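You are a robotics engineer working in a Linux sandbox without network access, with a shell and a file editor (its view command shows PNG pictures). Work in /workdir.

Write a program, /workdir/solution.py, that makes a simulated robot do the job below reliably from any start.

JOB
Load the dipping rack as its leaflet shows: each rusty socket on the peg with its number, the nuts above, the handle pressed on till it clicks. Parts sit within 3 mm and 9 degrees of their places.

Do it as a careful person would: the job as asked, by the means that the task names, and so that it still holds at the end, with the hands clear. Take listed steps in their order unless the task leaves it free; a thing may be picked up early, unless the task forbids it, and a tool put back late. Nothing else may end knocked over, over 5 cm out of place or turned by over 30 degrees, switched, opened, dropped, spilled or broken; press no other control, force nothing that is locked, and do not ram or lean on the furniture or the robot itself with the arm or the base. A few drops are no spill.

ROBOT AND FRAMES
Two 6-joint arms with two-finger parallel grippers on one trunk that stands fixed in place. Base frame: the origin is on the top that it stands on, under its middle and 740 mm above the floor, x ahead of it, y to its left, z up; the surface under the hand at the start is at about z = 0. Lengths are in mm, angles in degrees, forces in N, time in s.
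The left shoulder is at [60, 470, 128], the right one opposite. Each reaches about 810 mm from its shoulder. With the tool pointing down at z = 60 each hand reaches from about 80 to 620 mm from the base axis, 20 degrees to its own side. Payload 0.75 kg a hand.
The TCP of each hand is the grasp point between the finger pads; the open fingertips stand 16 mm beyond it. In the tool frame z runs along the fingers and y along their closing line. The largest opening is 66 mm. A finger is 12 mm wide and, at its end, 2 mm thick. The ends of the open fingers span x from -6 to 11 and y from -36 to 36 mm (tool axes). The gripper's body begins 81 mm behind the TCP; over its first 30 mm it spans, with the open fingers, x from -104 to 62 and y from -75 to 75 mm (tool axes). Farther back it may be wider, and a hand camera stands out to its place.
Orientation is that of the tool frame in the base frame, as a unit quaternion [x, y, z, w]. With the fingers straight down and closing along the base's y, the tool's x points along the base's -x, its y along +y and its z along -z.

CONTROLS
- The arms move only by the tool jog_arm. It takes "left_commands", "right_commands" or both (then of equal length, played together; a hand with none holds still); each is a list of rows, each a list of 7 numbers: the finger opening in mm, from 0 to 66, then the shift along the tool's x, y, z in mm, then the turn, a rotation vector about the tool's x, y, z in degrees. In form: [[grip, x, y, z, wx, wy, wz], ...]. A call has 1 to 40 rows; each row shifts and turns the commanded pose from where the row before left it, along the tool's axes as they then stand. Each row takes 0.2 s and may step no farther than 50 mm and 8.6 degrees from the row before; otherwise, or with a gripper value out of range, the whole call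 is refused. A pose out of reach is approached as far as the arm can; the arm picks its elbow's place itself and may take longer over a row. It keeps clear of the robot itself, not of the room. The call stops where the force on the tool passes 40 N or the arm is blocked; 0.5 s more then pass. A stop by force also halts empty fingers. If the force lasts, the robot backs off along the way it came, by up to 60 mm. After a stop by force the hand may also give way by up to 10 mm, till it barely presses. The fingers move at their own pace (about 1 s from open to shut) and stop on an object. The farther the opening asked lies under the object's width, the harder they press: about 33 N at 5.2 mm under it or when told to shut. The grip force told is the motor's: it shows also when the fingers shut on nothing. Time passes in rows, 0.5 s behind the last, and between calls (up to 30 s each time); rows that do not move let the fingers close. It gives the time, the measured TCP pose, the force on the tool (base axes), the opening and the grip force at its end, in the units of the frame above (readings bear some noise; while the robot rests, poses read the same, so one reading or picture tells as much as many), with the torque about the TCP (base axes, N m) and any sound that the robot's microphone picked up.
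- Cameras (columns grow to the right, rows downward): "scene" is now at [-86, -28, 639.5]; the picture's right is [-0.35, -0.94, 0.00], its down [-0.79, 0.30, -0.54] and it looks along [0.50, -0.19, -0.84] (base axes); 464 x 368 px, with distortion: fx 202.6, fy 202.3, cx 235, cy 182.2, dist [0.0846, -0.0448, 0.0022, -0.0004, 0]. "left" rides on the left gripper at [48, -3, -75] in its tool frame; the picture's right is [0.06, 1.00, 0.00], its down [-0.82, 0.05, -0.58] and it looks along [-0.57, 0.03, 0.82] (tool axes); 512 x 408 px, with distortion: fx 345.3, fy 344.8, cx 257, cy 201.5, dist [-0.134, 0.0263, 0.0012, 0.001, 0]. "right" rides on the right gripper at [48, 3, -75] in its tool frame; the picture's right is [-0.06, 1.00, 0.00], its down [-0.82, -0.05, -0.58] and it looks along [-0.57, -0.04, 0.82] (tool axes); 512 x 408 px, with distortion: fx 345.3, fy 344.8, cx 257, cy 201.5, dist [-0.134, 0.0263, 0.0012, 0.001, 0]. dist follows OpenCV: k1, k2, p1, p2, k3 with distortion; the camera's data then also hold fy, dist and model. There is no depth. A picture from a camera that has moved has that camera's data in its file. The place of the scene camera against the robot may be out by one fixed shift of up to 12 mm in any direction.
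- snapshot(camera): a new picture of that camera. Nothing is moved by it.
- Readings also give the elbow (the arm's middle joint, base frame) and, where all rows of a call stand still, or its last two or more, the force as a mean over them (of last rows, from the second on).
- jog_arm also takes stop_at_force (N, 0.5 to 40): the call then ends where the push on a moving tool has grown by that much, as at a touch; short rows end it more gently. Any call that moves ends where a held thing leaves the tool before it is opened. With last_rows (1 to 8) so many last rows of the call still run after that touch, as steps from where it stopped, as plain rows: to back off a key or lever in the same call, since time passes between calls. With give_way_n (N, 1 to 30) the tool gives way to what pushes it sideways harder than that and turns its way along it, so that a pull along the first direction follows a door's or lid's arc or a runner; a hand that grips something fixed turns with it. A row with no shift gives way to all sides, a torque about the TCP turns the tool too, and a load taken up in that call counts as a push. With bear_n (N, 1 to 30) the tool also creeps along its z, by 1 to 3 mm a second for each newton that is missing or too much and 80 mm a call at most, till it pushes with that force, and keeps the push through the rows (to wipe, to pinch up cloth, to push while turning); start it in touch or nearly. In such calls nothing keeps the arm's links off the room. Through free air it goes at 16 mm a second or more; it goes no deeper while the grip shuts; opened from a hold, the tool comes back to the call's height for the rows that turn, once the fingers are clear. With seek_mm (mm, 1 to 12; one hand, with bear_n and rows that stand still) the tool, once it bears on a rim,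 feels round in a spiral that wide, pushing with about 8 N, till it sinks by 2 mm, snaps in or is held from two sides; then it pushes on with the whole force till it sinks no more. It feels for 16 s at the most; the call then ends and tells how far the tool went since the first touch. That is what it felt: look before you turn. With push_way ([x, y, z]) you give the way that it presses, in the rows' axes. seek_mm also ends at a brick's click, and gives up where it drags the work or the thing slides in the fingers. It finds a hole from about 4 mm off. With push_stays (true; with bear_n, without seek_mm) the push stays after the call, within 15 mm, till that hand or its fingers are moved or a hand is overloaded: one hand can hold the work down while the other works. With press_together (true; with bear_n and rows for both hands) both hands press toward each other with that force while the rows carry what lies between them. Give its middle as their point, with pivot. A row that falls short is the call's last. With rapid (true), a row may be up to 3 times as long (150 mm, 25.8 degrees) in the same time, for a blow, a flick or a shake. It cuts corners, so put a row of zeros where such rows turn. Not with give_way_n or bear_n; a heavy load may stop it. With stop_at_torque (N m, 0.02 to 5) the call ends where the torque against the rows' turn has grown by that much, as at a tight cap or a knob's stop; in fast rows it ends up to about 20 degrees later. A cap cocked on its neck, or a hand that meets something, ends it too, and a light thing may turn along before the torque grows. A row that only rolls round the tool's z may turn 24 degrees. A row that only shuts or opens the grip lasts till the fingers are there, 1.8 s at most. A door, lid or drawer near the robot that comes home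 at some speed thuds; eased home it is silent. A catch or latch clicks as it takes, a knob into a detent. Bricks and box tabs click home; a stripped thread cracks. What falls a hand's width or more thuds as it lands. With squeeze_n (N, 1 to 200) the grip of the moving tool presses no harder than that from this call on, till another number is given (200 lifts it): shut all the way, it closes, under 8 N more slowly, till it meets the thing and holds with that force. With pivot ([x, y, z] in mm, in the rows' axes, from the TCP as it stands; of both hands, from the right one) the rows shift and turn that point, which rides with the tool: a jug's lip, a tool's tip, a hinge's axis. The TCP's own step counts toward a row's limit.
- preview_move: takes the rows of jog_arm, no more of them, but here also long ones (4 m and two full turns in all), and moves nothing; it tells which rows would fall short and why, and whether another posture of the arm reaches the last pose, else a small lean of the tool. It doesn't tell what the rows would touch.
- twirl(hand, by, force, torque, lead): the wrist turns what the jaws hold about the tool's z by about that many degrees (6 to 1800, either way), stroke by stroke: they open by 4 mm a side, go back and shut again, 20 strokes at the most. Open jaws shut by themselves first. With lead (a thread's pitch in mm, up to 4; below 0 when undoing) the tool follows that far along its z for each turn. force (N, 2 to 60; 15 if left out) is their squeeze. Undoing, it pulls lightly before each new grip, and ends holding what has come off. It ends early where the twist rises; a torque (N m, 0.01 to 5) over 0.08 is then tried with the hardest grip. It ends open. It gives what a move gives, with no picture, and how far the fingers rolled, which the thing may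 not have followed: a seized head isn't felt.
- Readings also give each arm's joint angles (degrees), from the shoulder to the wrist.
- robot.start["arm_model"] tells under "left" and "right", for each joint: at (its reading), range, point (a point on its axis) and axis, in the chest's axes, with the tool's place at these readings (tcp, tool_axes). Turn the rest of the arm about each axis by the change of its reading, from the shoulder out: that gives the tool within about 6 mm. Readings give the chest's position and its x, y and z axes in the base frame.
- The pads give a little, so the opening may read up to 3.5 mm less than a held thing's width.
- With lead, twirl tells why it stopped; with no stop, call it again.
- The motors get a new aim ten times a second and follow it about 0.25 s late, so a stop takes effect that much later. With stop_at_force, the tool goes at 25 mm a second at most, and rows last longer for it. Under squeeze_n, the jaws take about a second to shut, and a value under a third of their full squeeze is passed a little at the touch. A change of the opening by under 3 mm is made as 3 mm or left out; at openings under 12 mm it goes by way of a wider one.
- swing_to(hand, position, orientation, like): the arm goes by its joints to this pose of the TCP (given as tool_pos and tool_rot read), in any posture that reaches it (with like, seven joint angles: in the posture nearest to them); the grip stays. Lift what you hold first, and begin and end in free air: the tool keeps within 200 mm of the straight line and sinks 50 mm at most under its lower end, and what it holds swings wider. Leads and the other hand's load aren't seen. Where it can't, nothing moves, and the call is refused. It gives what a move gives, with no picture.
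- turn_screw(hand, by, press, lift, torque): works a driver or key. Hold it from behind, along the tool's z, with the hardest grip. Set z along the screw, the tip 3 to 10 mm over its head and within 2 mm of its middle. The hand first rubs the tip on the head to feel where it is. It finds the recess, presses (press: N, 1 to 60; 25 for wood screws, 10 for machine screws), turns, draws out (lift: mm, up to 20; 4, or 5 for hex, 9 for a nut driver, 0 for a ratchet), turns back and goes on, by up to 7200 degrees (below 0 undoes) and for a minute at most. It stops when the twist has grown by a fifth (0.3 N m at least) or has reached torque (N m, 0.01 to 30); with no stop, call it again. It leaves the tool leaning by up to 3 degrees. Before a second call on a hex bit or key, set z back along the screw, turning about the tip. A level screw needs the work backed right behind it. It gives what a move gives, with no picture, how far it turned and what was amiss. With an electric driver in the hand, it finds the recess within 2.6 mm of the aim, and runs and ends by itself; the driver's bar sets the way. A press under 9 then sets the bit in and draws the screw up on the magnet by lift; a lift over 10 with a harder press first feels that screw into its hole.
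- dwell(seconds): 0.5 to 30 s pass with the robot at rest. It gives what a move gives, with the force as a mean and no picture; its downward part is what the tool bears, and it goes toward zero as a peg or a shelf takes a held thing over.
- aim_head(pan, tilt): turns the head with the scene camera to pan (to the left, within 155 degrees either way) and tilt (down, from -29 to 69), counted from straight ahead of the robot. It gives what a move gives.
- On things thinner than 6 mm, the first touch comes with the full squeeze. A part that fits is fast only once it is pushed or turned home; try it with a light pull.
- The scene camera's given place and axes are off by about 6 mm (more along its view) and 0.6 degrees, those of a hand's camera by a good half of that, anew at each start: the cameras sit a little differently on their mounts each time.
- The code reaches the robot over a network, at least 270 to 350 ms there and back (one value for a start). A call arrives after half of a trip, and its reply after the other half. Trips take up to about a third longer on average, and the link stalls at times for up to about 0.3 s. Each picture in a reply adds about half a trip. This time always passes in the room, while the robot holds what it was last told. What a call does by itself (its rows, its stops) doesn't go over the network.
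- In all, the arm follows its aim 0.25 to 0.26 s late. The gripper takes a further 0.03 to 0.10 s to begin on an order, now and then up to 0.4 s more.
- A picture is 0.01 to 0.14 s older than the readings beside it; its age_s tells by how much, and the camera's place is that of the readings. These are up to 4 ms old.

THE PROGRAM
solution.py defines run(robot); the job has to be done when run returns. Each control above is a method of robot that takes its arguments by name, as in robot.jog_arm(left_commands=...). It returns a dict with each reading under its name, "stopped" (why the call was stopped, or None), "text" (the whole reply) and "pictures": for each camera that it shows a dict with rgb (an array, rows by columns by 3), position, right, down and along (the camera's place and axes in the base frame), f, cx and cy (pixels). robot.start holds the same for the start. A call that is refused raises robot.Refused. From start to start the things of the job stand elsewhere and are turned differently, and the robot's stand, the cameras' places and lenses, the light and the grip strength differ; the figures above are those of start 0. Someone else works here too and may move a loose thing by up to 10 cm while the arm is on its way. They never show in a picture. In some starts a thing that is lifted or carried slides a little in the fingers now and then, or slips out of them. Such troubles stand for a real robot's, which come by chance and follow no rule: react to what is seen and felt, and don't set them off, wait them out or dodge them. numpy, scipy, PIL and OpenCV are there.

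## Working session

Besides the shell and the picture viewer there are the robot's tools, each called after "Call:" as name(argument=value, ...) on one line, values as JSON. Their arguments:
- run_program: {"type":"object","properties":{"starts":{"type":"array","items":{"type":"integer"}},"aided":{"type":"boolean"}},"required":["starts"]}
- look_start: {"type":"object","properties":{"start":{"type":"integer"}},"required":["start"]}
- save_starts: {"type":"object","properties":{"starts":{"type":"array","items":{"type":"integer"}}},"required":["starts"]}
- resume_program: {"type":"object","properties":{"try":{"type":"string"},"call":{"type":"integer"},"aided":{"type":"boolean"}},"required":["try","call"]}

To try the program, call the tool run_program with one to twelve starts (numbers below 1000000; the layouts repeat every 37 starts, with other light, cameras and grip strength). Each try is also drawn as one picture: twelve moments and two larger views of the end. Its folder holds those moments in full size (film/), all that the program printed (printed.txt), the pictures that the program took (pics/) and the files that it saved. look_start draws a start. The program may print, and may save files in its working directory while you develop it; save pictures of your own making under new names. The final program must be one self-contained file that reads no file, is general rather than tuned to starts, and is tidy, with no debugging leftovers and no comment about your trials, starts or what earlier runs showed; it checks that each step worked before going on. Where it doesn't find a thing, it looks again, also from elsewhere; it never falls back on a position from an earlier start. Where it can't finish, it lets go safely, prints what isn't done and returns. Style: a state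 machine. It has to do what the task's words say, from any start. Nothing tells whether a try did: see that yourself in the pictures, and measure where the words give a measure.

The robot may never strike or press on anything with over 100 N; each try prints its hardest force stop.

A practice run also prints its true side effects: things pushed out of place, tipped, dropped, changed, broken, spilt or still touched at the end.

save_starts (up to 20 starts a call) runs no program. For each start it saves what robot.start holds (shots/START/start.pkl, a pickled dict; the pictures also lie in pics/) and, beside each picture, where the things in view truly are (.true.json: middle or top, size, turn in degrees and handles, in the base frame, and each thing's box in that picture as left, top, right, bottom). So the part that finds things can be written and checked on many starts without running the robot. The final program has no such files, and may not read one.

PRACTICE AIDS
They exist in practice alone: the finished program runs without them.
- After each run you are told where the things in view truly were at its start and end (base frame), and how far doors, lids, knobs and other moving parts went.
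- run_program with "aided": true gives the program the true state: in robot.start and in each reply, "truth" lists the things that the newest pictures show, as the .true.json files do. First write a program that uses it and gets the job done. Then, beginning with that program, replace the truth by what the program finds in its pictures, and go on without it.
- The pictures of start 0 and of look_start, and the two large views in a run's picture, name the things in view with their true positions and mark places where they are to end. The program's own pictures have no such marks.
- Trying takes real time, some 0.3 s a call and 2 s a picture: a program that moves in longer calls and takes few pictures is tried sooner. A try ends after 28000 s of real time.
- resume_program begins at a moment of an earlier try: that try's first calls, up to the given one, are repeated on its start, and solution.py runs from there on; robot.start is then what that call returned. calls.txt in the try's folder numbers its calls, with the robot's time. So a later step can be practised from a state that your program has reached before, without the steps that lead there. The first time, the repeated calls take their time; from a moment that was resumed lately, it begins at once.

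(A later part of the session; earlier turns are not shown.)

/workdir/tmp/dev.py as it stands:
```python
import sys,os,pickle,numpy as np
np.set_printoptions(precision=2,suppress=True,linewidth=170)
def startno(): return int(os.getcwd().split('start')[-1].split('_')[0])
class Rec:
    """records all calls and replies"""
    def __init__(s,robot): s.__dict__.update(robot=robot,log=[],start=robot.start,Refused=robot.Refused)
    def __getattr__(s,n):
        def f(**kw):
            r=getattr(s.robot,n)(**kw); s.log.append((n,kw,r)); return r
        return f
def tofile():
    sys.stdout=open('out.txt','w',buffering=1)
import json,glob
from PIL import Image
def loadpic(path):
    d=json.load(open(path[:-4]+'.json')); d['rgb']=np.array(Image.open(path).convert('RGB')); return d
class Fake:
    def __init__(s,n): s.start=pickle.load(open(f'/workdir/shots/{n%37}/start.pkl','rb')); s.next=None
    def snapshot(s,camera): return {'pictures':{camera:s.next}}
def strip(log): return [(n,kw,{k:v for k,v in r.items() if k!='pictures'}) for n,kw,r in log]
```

```bash
cd /workdir; for d in runs/021_* runs/018_*; do grep -B3 "held thing left" $d/out.txt | grep -E "==|Setback" | cut -c1-70 | tr '\n' '|' | sed 's/Setback: the \(right\|left\) arm stopped: stopped in//g; s/(right hand)[^|]*//g; s/(left hand)[^|]*//g; s/cpu [0-9]*//g'; done | fold -w 200; echo; for n in 14 17 16 24; do echo "### $n"; grep -B4 -A1 "is not where it was" runs/021_start$n/out.txt | grep -vE "recover|--" | head -18 | cut -c1-110; done
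```

```text
[1481] == set_down socket 14 t 963.5 | row 8 | row 6 |[1630] == set_down handle t 1858.0 | row 1 | row 7 | row 6 | row 8 |[717] == carry socket 17 t 597.8 | row 4 | row 8 |[1286] == carry socket 12 t 
992.0 | row 5 |[1088] == set_down socket 14 t 736.5 | row 7 |[1354] == set_down socket 14 t 939.9 | row 9 | row 8 | row 8 |[2464] == carry nut t 1979.1 | row 11 |[307] == set_down socket 14 t 488.9 | 
row 6 |[254] == carry socket 17 t 404.3 | row 20 |[194] == pick socket 19 t 345.4 | row 8 |[213] == pick socket 19 t 383.9 | row 8 |[283] == pick socket 19 t 524.5 | row 8 |
### 14
[232]    carry right facing 38 tilt 0 lean 0 width 32.9
[232] == pick socket 24 t 243.6 cpu 18
[234]   confirm m 0.05 s 1.00 d [3.6 0.3 0. ]
[234]   not confirmed
Setback: the socket 24 is not where it was
[235] == inspect socket 24 t 259.0 cpu 18
Setback: the socket 24 is not where it was
[238] == search socket 24 t 264.9 cpu 19
[241] == inspect socket 24 t 269.8 cpu 20
Setback: the socket 24 is not where it was
### 17
[614]    carry right facing 35 tilt 0 lean 0 width 32.8
[614] == pick socket 24 t 569.3 cpu 40
[616]   confirm m 0.07 s 1.00 d [5.  2.4 0. ]
[616]   not confirmed
Setback: the socket 24 is not where it was
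[617] == inspect socket 24 t 574.8 cpu 40
Setback: the socket 24 is not where it was
### 16
[254] == set_down socket 22 t 328.9 cpu 29
[298]   held m 0.94 d [-0.  0.  0.] turn [0.  0.  0.1]
[305]   creep False miss [ 0.1 -0.9  2.3] F 7.9/1.1
[308] == inspect socket 22 t 328.9 cpu 30
Setback: the socket 22 is not where it was
[432]    carry right facing -241 tilt 12 lean 0 width 29.8
[432] == pick socket 22 t 479.6 cpu 35
[434]   confirm m 0.02 s 1.00 d [ 0.4  3.  -0. ]
[434]   not confirmed
Setback: the socket 22 is not where it was
[435] == inspect socket 22 t 497.6 cpu 36
Setback: the socket 22 is not where it was
### 24
[128]    carry right facing 33 tilt 12 lean 0 width 32.8
[128] == pick socket 24 t 198.9 cpu 16
[131]   confirm m 0.08 s 1.00 d [ 0.2  3.6 -0.1]
[131]   not confirmed
Setback: the socket 24 is not where it was
[132] == inspect socket 24 t 211.2 cpu 17
Setback: the socket 24 is not where it was
[170] == set_down socket 24 t 215.2 cpu 19
[192]   held m 0.90 d [-0.  -0.   0.1] turn [-0.1  0.   0.1]
[203]   creep False miss [-0.2  1.3  1.8] F 7.4/0.7
[206] == inspect socket 24 t 215.2 cpu 20
Setback: the socket 24 is not where it was
[221] == search socket 24 t 298.2 cpu 20
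[224] == inspect socket 24 t 302.9 cpu 22
Setback: the socket 24 is not where it was
[888]   held m 0.84 d [-5.8  0.5 10.6] turn [ 0.6  1.8 -1. ]
[888] == set_down socket 14 t 809.6 cpu 41
[890]   held m 0.81 d [-0.  -0.   0.1] turn [-0.  0.  0.]
```

```bash
cd /workdir; ls; wc -l src/*; cat tmp/build.sh; cat solution.py; cat tmp/wrapper.py
```

```text
pics
runs
shots
solution.py
src
start0
tmp
  116 src/a_geom.py
  210 src/b_arm.py
  174 src/c_view.py
   57 src/d_plate.py
  112 src/e_parts.py
  229 src/f_spot.py
  136 src/g_rack.py
  144 src/h_bench.py
  225 src/i_plan.py
  492 src/j_job.py
 1895 total
cd /workdir; cat src/[a-z]_*.py > tmp/sol.py
import sys; sys.path.insert(0,'/workdir/tmp')
from trace_ import *
def run(robot):
    n=startno(); rng=np.random.default_rng(n)
    first={16:0,17:0,18:1,19:2,20:3,21:5,22:8,23:8,24:10,12:14,14:14,15:13}.get(n,0)
    slots=[s for s in range(first,16) if s!=7 or n in (19,21)]
    slots=[s for i,s in enumerate(slots) if i<3 or s>=14 or rng.random()<.3]
    traced(robot,stop=lambda job,s:job.setbacks>6,drops={s:int(rng.integers(6,48)) for s in slots})
import sys; sys.path.insert(0,'/workdir/tmp')
from trace_ import *
def run(robot):
    traced(robot,stop=lambda job,s:job.setbacks>5)
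```

```bash
cd /workdir; cat tmp/trace_.py; cat tmp/ed.py; cat tmp/sum.sh; cat tmp/rp.py
```

```text
"""dev tracing: wraps sol's functions to log; used by the wrapper and by replay"""
from dev import *
import sol, time, traceback
from sol import *
class Rec2:
    def __init__(s,robot): s.__dict__.update(robot=robot,log=[],start=robot.start,Refused=robot.Refused)
    def __getattr__(s,n):
        def f(**kw):
            try: r=getattr(s.robot,n)(**kw)
            except s.robot.Refused as e:
                s.log.append((n,kw,str(e))); raise
            c=dict(r)
            if 'pictures' in c: c['pictures']={k:{a:b for a,b in v.items() if a!='rgb'} for k,v in c['pictures'].items()}
            s.log.append((n,kw,c)); return r
        return f
G={'on':True,'stop':None}
def N(): return len(G['robot'].log)+(G['resume'][1] if G.get('resume') else 0)
def P(*a):
    if G['on']: print(f'[{N()}]',*a)
def wrap_(owner,name,after):
    f=getattr(owner,name)
    def g(*a,**k):
        r=f(*a,**k); after(r,*a,**k); return r
    g.__name__=name; setattr(owner,name,g)
def ps(p): return f"{p[0].round(1)} lean {lean(p[1]):.1f} hd {heading(p[1]):.1f}"
STATES='locate calibrate survey choose search inspect plan plan_shift pick set_down carry insert press release verify align find_rack recover give_up finish'.split()
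class Pk(pickle.Pickler):
    def persistent_id(s,o):
        if isinstance(o,Kind): return o.name
        if o is G['robot']: return 'robot'
class Up(pickle.Unpickler):
    def persistent_load(s,n): return G['robot'] if n=='robot' else {k.name:k for k in KINDS}[n]
def dump(job):
    d=G.get('dumpdir')
    if d: os.makedirs(d+'/st',exist_ok=True); Pk(open(f'{d}/st/{N()}.pkl','wb')).dump({k:v for k,v in vars(job).items() if k!='purpose'})
def load(run,call):
    job=Job.__new__(Job); job.purpose=None
    vars(job).update(Up(open(glob.glob(f'/workdir/runs/{run}*')[0]+f'/st/{call}.pkl','rb')).load())
    if G.get('fix'): G['fix'](job)
    return job
def resumed(run,call):
    job=load(run,call); job.locate=getattr(job,G.get('first','choose')); job.run()
def inject():
    """practice only: opens the fingers in mid-move; G['drops'] = slot -> rows after the grip"""
    orig=Arm.send
    def send(a,aims):
        job=G.get('job'); k=None
        if 'redrops' in G: k=G['redrops'].get(str(N()))
        elif job and job.holding and job.grasp.arm is a and a.grip==0 and G.get('drops',{}).get(len(job.rack.load)) is not None:
            n=len(job.rack.load); k=G['drops'][n]
            if k>=min(len(aims),38): G['drops'][n]-=min(len(aims),38); k=None
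            else: G['drops'][n]=None
        if k is None: return orig(a,aims)
        G.setdefault('done',{})[N()]=k
        if 'redrops' not in G: json.dump(G['done'],open('drops.json','w'))
        batch=list(aims[:k+2]); batch+=[batch[-1]]*(k+3-len(batch)); rows=a.rows(batch,0)
        for r in list(rows.values())[0][k:]: r[0]=float(job.grasp.gap(14))
        a.read(a.robot.jog_arm(**rows)); a.aim=np.array(batch[-1]); h=a.reply.get('heard'); a.read(a.robot.jog_arm(**a.rows([a.aim]*2,0)))
        P('  DROP',job.part.kind.name,'at',apply(compose(a.tool(),job.grasp.hold),job.part.kind.middle).round(0),'rack',job.rack.pose[0].round(0),h)
        raise Stopped('injected drop')
    Arm.send=send
def install():
    inject()
    for s in STATES:
        if not hasattr(Job,s): continue
        def mk(s,f):
            def g(job):
                G['job']=job
                if s=='choose' and not job.holding: dump(job)
                if s not in('choose',): P('==',s,job.part.kind.name if job.part else '', 't',job.right.reply['clock'],'cpu %.0f'%time.process_time())
                r=f(job)
                if s=='calibrate': P('  rack',ps(job.rack.pose),job.rack.numbers(),len(job.rack.sightings),[a.calibration[6:].round(1) for a in job.arms])
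                if s=='survey': P('  parts',len(job.bench.parts),sorted(p.kind.name for p in job.bench.parts))
                if s=='insert': P('  ->',r.__name__,job.right.miss(job.tool_over_seat(0))[:3].round(1),job.misses[-1:])
                if s=='inspect': P('  at',ps(job.part.pose))
                if s in('plan','plan_shift') and job.grasp:
                    t=job.grasp.tool(job.part.pose); P('  ',job.purpose.__name__,job.grasp.arm.side,'facing %.0f tilt %.0f lean %.0f width %.1f'%(facing(t[1]),tilt(t[1]),job.grasp.lean,job.grasp.width))
                if G['stop'] and G['stop'](job,s): return None
                return r
            g.__name__=s; return g
        setattr(Job,s,mk(s,getattr(Job,s)))
    wrap_(sol,'fit_held',lambda r,v,k,h:P('  held m %.2f'%r.match,'d',(apply(r.pose,k.middle)-apply(h,k.middle)).round(1),'turn',turn_vector(r.pose[1]@h[1].T).round(1)))
    wrap_(Rack,'measure',lambda r,s,v,g,*x:P('  rack m %.2f s %.2f'%(r.match,r.seen),'d',(r.pose[0]-s.pose[0]).round(1),'%.1f'%wrap(heading(r.pose[1])-heading(s.pose[1]))))
    wrap_(Arm,'creep',lambda r,a,g,*x:(not r or G.get('v')) and P('  creep',r,'miss',a.miss(g)[:3].round(1),'F %.1f/%.1f'%(a.force[2],a.drag)))
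    wrap_(Arm,'centre',lambda r,a,g,*x:P('  centre miss',a.miss(g).round(1)))
    wrap_(Arm,'push',lambda r,a,*x:P('  push z %.1f'%(a.tool()[0][2]),a.tool()[0][:2],a.force))
    wrap_(Rack,'gauge_twist',lambda r,s,v:P('  twist',r,'%.1f'%s.twist))
    wrap_(Planner,'play',lambda r,*a:P('  play',r))
    wrap_(Arm,'fingers',lambda r,a,o:o==0 and P('  gap',a.gap))
    f=sol.fit_edges
    def fe(views,shape,shade,pose,spread,*a):
        r=f(views,shape,shade,pose,spread,*a)
        if sys._getframe(1).f_code.co_name=='shows_seated':
            d=compose(invert(pose),r.pose); P('  seated m %.2f s %.2f'%(r.match,r.seen),ps(d))
        return r
    sol.fit_edges=fe
    def snd(r,a,aims):
        if a.reply.get('heard'): P('  HEARD',a.reply['heard'])
        for k in a.reply:
            if 'leant' in k: P('  LEANT',k,a.q.round(1))
    wrap_(Arm,'send',snd)
    wrap_(sol,'fit_stray',lambda r,v,t,k,p,*x:P('  STRAY',k.name,p.round(0),len(v),'m %.2f s %.2f'%(r.match,r.seen),r.pose and ps((apply(r.pose,k.middle),r.pose[1]))))
    wrap_(Bench,'confirm',lambda r,b,p,v:r or P('  not confirmed'))
    f2=sol.best_of
    def bo(fits):
        r=f2(fits)
        if sys._getframe(1).f_code.co_name=='confirm': P('  confirm m %.2f s %.2f'%(r.match,r.seen),'d',(r.pose[0]-sys._getframe(1).f_locals['part'].pose[0]).round(1))
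        return r
    sol.best_of=bo
def traced(robot,stop=None,resume=None,fix=None,drops=None):
    G['drops']=drops or {}
    G['resume']=resume; G['dumpdir']='.'; G['fix']=fix; json.dump(resume,open('resume.json','w')); tofile(); G['robot']=r=Rec2(robot); G['stop']=stop; install()
    try: resumed(*resume) if resume else sol.run(r)
    except Exception: traceback.print_exc(file=sys.stdout)
    finally:
        st=dict(robot.start); pickle.dump((st,r.log),open('log.pkl','wb'))
        open('code.py','w').write(open(sol.__file__).read())
import glob
def sub(a,b,n=1):
    hits=[f for f in sorted(glob.glob('/workdir/src/*.py')) if a in open(f).read()]
    assert len(hits)==1 or (n==0 and hits),(hits,a[:80])
    for f in hits:
        s=open(f).read(); assert n==0 or s.count(a)==n,(f,s.count(a),a[:80]); open(f,'w').write(s.replace(a,b))
def between(a,b,new):
    """replace from the start of a up to (not including) b"""
    hits=[f for f in sorted(glob.glob('/workdir/src/*.py')) if a in open(f).read()]
    assert len(hits)==1,(hits,a)
    s=open(hits[0]).read(); assert s.count(a)==1; i=s.index(a); j=s.index(b,i+len(a)) if b else len(s); open(hits[0],'w').write(s[:i]+new+s[j:])
for d in /workdir/runs/$1_*; do echo "#### $(basename $d) $(tail -1 $d/out.txt | cut -c1-80)"; grep -E "Setback|Traceback|Error|Not done|-> carry|LEANT|DROP|STRAY|== (search|find_rack|plan_shift)" $d/out.txt | grep -v "injected" | cut -c1-${2:-110}; done
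"""offline replay of a run: from rp import *; job=replay(run, upto)"""
from trace_ import *
import trace_
class End(BaseException): pass
class Replay:
    class Refused(Exception): pass
    def __init__(s,run,upto=None):
        s.dir=glob.glob(f'/workdir/runs/{run}*')[0]; s.start,s.rec=pickle.load(open(s.dir+'/log.pkl','rb')); s.i=0; s.resume=json.load(open(s.dir+'/resume.json')) if os.path.exists(s.dir+'/resume.json') else None; s.off=s.resume[1] if s.resume else 0; s.upto=upto-s.off if upto else len(s.rec)
        G['redrops']=json.load(open(s.dir+'/drops.json')) if os.path.exists(s.dir+'/drops.json') else {}
        s.files=sorted(f for f in glob.glob(s.dir+'/pics/*.png') if not os.path.basename(f).startswith('000'))
        s.files.sort(key=lambda f:int(os.path.basename(f).split('_')[0])); s.pics={}; k=0
        for i,(n,kw,r) in enumerate(s.rec):
            if isinstance(r,dict):
                for c in r.get('pictures',{}):
                    s.pics[i,c]=s.files[k] if k<len(s.files) else None; k+=1
    def reply(s,i):
        n,kw,r=s.rec[i]
        if isinstance(r,str): raise s.Refused(r)
        r=dict(r); r['pictures']={c:dict(v,rgb=np.array(Image.open(s.pics[i,c]).convert('RGB'))) for c,v in r.get('pictures',{}).items()}
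        return r
    def __getattr__(s,name):
        def f(**kw):
            if s.i>=s.upto or s.rec[s.i][0]!=name: raise End(f'end at {s.i} {name}')
            s.i+=1; return s.reply(s.i-1)
        return f
VIEWS={}
def replay(run,upto=None,quiet=True):
    R=Replay(run,upto); G['robot']=r=Rec2(R); G['on']=not quiet; G['resume']=R.resume
    if not G.get('inst'):
        install(); G['inst']=1; wrap_(Arm,'look',lambda v,a:VIEWS.__setitem__(N(),v))
    try: resumed(*R.resume) if R.resume else sol.run(r)
    except End as e: print(e)
    return G['job']
def replay_from(run,call,upto=None,quiet=True):
    """starts from the state saved at that call"""
    R=Replay(run,upto); R.i=call-R.off; G['robot']=Rec2(R); G['on']=not quiet; G['resume']=(run,call)
    if not G.get('inst'):
        install(); G['inst']=1; wrap_(Arm,'look',lambda v,a:VIEWS.__setitem__(N(),v))
    try: resumed(run,call)
    except End as e: print(e)
    return G['job']
def pics(run,calls,cols=4,sc=.5,f='/workdir/tmp/m.png'):
    R=Replay(run); ims=[]
    for (i,c),p in R.pics.items():
        if i+1+R.off in calls:
            im=cv2.resize(np.array(Image.open(p).convert('RGB'))[::-1,::-1],(int(512*sc),int(408*sc)),interpolation=cv2.INTER_AREA if sc<1 else cv2.INTER_CUBIC); cv2.putText(im,f'{i+1+R.off}{c[0]}',(2,12),0,.45,(255,0,0),1); ims.append(im)
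    cols=min(cols,len(ims)); ims+=[ims[0]*0]*(-len(ims)%cols)
    Image.fromarray(np.vstack([np.hstack(ims[i:i+cols]) for i in range(0,len(ims),cols)])).save(f)
if __name__=='__main__':
    a=sys.argv; calls=eval('['+a[2]+']') if '-' not in a[2] else range(int(a[2].split('-')[0]),int(a[2].split('-')[1])+1)
    pics(a[1],calls,int(a[3]) if len(a)>3 else 4,float(a[4]) if len(a)>4 else .5)
```

```bash
cd /workdir; cat src/a_geom.py src/b_arm.py
```

```text
"""Loads the dipping rack: tube, sockets, deck, nuts, collar and handle, in the leaflet's order.

Both arms are first calibrated on the rack's hole pattern. Every part is then measured with a hand
camera, brought near the right arm if need be, measured again in the grip and felt onto its place.
Lengths are in mm and angles in degrees; a pose is a pair (position, rotation matrix).
"""
from contextlib import suppress
from copy import copy
from dataclasses import dataclass
from functools import lru_cache
from itertools import chain, islice, product

import cv2
import numpy as np
from scipy.ndimage import uniform_filter
from scipy.optimize import linear_sum_assignment
from scipy.spatial.transform import Rotation

UP = np.array([0.0, 0.0, 1.0])


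# ---------------------------------------------------------------- geometry

def turn(vector):
    return cv2.Rodrigues(np.radians(np.asarray(vector, float)))[0]


def turn_vector(R):
    return Rotation.from_matrix(R).as_rotvec(degrees=True)


def rx(angle):
    return turn([angle, 0, 0])


def ry(angle):
    return turn([0, angle, 0])


def rz(angle):
    return turn([0, 0, angle])


def norm(v):
    return np.linalg.norm(v, axis=-1)


def wrap(angle, period=360.0):
    return (angle + period / 2) % period - period / 2


def bearing(v):
    return np.degrees(np.arctan2(v[..., 1], v[..., 0]))


def polar(radius, angle, z=0.0):
    a = np.radians(angle)
    return np.stack(np.broadcast_arrays(radius * np.cos(a), radius * np.sin(a), z), -1)


def compose(a, b):
    return a[0] + a[1] @ b[0], a[1] @ b[1]


def invert(a):
    return -a[1].T @ a[0], a[1].T


def apply(pose, points):
    return np.asarray(points, float) @ pose[1].T + pose[0]


def nudged(pose, step):
    """The pose shifted and turned along its own axes."""
    return compose(pose, (step[:3], turn(step[3:])))


def raised(pose, height):
    return pose[0] + UP * height, pose[1]


def lean(R):
    """Angle between a frame's z axis and the vertical."""
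    return np.degrees(np.arccos(np.clip(R[2, 2], -1, 1)))


def heading(R):
    """Turn of a nearly upright frame about the vertical."""
    return np.degrees(np.arctan2(R[1, 0] - R[0, 1], R[0, 0] + R[1, 1]))


def hand_turn(yaw, pitch=0.0, roll=0.0):
    """Fingers down, the camera facing towards yaw; pitch swings the fingers that way."""
    return rz(yaw) @ ry(-pitch) @ rx(roll) @ ry(180)


def jacobian(function, x, step=1e-3):
    value = function(x)
    return value, np.stack([(function(x + e * step) - value) / step for e in np.eye(len(x))], 1)


def minimise(residuals, x, rounds):
    for _ in range(rounds):
        value, J = jacobian(residuals, x)
        x = x - np.linalg.lstsq(J, value, rcond=None)[0]
    return x


class Trouble(Exception):
    """A step did not work."""


class Stopped(Trouble):
    """An arm did not get through its move."""


# ---------------------------------------------------------------- arms

UPPER_ARM, FOREARM, HAND = np.array([60.0, 0.0, 300.0]), 300.0, 199.7
FINGERTIP = 16.0
OPEN = 66.0
WRIST_SAG = 3.9e-3
FARTHEST_BACK = -15.0
OWN_AXES = np.array([[0.0, 0.0], [60.0, 470.0], [60.0, -470.0]])
ASTRAY = 7.0
STUCK = np.array([0.05, 0.12, 0.12, 0.3, 0.1, 0.4])
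TOUCH = 4.5


class Arm:
    """One arm. Joint vectors are motor readings; poses are true ones, through the calibration."""

    def __init__(self, robot, side):
        self.robot, self.side = robot, side
        self.sign = 1.0 if side == "left" else -1.0
        start = robot.start
        self.shoulder = np.add(start["arm_model"][side]["point"][1], start["chest position"])
        self.calibration = np.zeros(12)
        self.clicked = False
        self.read(start)
        self.mount = compose(invert(self.forward(self.q)), told_pose(start["pictures"][side]))
        self.aim = self.q.copy()
        self.grip = OPEN
        self.drag = 0.0
        self.tint = None
        self.forget_lag()

    def forget_lag(self):
        self.lag = {1: np.zeros(6), -1: np.zeros(6)}

    def chain(self, q):
        """The tool's pose, and the axes of the forearm's roll and the wrist's pitch."""
        upper = rz(-self.sign * q[0]) @ ry(q[1])
        fore = upper @ ry(q[2])
        wrist = fore @ rz(-self.sign * q[3]) @ ry(q[4])
        p = self.shoulder + upper @ UPPER_ARM + fore[:, 2] * FOREARM + wrist[:, 2] * HAND
        return (p, wrist @ rz(-self.sign * q[5])), -self.sign * fore[:, 2], wrist[:, 1]

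    def forward(self, q):
        return self.chain(q)[0]

    def inverse(self, pose):
        p, R = pose
        w = p - R[:, 2] * HAND - self.shoulder
        upper, kink = norm(UPPER_ARM), np.degrees(np.arctan2(UPPER_ARM[0], UPPER_ARM[2]))
        bend = np.arccos(np.clip((w @ w - upper ** 2 - FOREARM ** 2) / (2 * upper * FOREARM), -1, 1))
        lift = (np.arctan2(norm(w[:2]), w[2])
                - np.arctan2(FOREARM * np.sin(bend), upper + FOREARM * np.cos(bend)))
        M = (rz(bearing(w)) @ ry(np.degrees(lift + bend))).T @ R
        return np.array([-self.sign * bearing(w), np.degrees(lift) - kink, np.degrees(bend) + kink,
                         -self.sign * bearing(M[:, 2]), lean(M),
                         -self.sign * np.degrees(np.arctan2(M[2, 1], -M[2, 0]))])

    def error(self, q, calibration):
        """How far the joints truly stand from their readings: offsets and the sag of the wrist."""
        (_, R), roll_axis, pitch_axis = self.chain(q)
        centre = 95 * R[:, 2] - 10 * R[:, 0]
        moment = WRIST_SAG * np.array([-centre[1], centre[0], 0.0])
        return calibration[6:] + [0, 0, 0, roll_axis @ moment, pitch_axis @ moment, 0]

    def tool(self, q=None):
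        q = self.q if q is None else q
        return self.forward(q + self.error(q, self.calibration))

    def camera(self, q, calibration):
        tool = self.forward(q + self.error(q, calibration))
        return compose(tool, (self.mount[0] + calibration[:3], turn(calibration[3:6]) @ self.mount[1]))

    def joints(self, pose):
        q = self.inverse(pose)
        q = q - self.error(q, self.calibration)
        q[5] = wrap(q[5])
        return q

    def margin(self, pose):
        """Degrees by which a pose stays within the joints' ranges and keeps the upper arm off the wall."""
        q = self.joints(pose)
        return min(3 * (q[1] - FARTHEST_BACK), 67 - q[1], q[2] - 26, 160 - q[2], 110 - abs(q[3]),
                   q[4] - 12, 123 - q[4], 171 - abs(q[5]))

    def allows(self, pose, gap):
        """Whether the robot lets the hand take a pose; it is asked about those near its own body."""
        inward = min(OWN_AXES - pose[0][:2], key=norm)
        if norm(inward) > 215:
            return True
        way = np.linspace(self.aim, self.joints((pose[0] + 5 * np.r_[inward / norm(inward), -1], pose[1])), 20)
        short = self.robot.preview_move(**self.rows(way, gap)).get(f"{self.side} hand would fall short", "")
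        return str(len(way) - 1) not in short.split("(")[0]

    def aimed(self, target, R, distance):
        """The tool's pose, turned by R, that has the camera look at the target from a distance."""
        return target - R @ (self.mount[0] + distance * self.mount[1][:, 2]), R

    def read(self, reply):
        side = self.side
        self.reply = reply
        self.q = self.inverse((np.array(reply[side + "_tool_pos"], float),
                               Rotation.from_quat(reply[side + "_tool_rot"]).as_matrix()))
        self.gap = reply[side + "_finger_gap"]
        self.force = np.array(reply[side + "_wrist_force"], float)
        self.clicked |= any(sound in str(reply.get("heard")) for sound in ("snap", "click"))

    def look(self):
        picture = self.robot.snapshot(camera=self.side)["pictures"][self.side]
        q = self.inverse(compose(told_pose(picture), invert(self.mount)))
        view = View(picture, self.camera(q, self.calibration))
        view.q, view.tool = q, self.tool(q)
        view.hide_fingers(self.gap)
        return view

    def rows(self, aims, grip):
        poses = [self.forward(q) for q in [self.aim, *aims]]
        steps = [compose(invert(a), b) for a, b in zip(poses, poses[1:])]
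        return {self.side + "_commands": [[float(v) for v in (grip, *p, *turn_vector(R))] for p, R in steps]}

    def send(self, aims):
        """Commands the joint vectors one after another; raises Stopped if the arm does not get through."""
        for first in range(0, len(aims), 40):
            batch = aims[first:first + 40]
            self.read(self.robot.jog_arm(**self.rows(batch, self.grip)))
            self.aim = np.array(batch[-1])
            short = abs(self.aim - self.q).max() > ASTRAY or any("out of reach" in key for key in self.reply)
            if self.reply["stopped"] or short:
                self.aim = self.q.copy()
                raise Stopped(f"the {self.side} arm stopped: {self.reply['stopped'] or 'it fell short'}")

    def between(self, a, b, step):
        """Joint vectors from a to b, each within one row's reach of the one before."""
        count = int(abs(b - a).max() / 7.5) + 1
        while True:
            way = [a + (b - a) * t for t in np.linspace(0, 1, count + 1)]
            poses = [self.forward(q) for q in way]
            excess = max(max(norm(m[0] - n[0]) / step, norm(turn_vector(m[1].T @ n[1])) / 8)
                         for m, n in zip(poses, poses[1:]))
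            if excess <= 1:
                return way[1:]
            count = max(count + 1, int(count * excess))

    def through(self, targets, step=30.0):
        """Moves through joint vectors in free air, leading each joint by the lag it last showed."""
        aims, lead, last, sense = [self.aim], self.aim - self.q, self.q, np.zeros(6)
        for q in targets:
            moves = abs(q - last) > 0.03
            sense = np.where(moves, np.sign(q - last), sense)
            last = np.where(moves, q, last)
            lead = np.select([sense > 0, sense < 0], [self.lag[1], self.lag[-1]], lead)
            aims += self.between(aims[-1], q + lead, step)
        self.send(aims[1:])
        for way in (1, -1):
            self.lag[way] = np.where(sense == way, np.clip(self.aim - self.q, -3, 3), self.lag[way])

    def line(self, goal):
        """A straight move in free air that begins and ends gently."""
        p, R = self.tool()
        swing = turn_vector(R.T @ goal[1])
        count = int(max(np.sqrt(norm(goal[0] - p)), norm(swing) / 4)) + 1
        shares = (1 - np.cos(np.linspace(0, np.pi, count + 1)[1:])) / 2
        self.through([self.joints((p + (goal[0] - p) * t, R @ turn(swing * t))) for t in shares])
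        if p[2] - goal[0][2] > 8:
            self.drag = self.force[2]

    def miss(self, goal, q=None):
        p, R = self.tool(q)
        return np.r_[p - goal[0], turn_vector(R @ goal[1].T)]

    def step_to(self, goal):
        """A short, exact move; joints that would barely move stay stuck and the others make up for them."""
        q = self.joints(goal)
        free = abs(q - self.q) >= STUCK
        q = np.where(free, q, self.q)
        off, J = jacobian(lambda v: self.miss(goal, v) * [3, 3, 1, 1.5, 1.5, 1], q)
        q[free] -= np.linalg.lstsq(J[:, free], off, rcond=None)[0]
        self.through([q], 6)

    def creep(self, goal, step, way=UP):
        """Closes in on the goal along a line in short steps; tells whether it got there without bearing on anything."""
        lag, left = dict(self.lag), self.miss(goal)[:3] @ way
        for _ in range(int(left / step) + 6):
            if left < 1:
                return True
            stride = left / max(1, np.ceil(left / step - 0.3))
            self.step_to((goal[0] + way * (left - stride), goal[1]))
            before, left = left, self.miss(goal)[:3] @ way
            if self.force[2] - self.drag > TOUCH * (1 if before - left < 0.7 * stride else 2):
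                break
        self.lag = lag
        return False

    def centre(self, goal, within):
        """Corrects the hand's place sideways, without rising."""
        for _ in range(3):
            miss = self.miss(goal)
            if norm(miss[:2]) > within:
                self.step_to(raised(goal, np.clip(miss[2], -1.5, 0)))

    def push(self, shift):
        """Shifts the command without minding the lag, as is needed in contact."""
        p, R = self.forward(self.aim)
        count = int(norm(shift) / 4) + 1
        self.send([self.inverse((p + shift * (i + 1) / count, R)) for i in range(count)])

    def fingers(self, opening):
        self.grip = float(np.clip(opening, 0, OPEN))
        self.send([self.aim] * 2)
```

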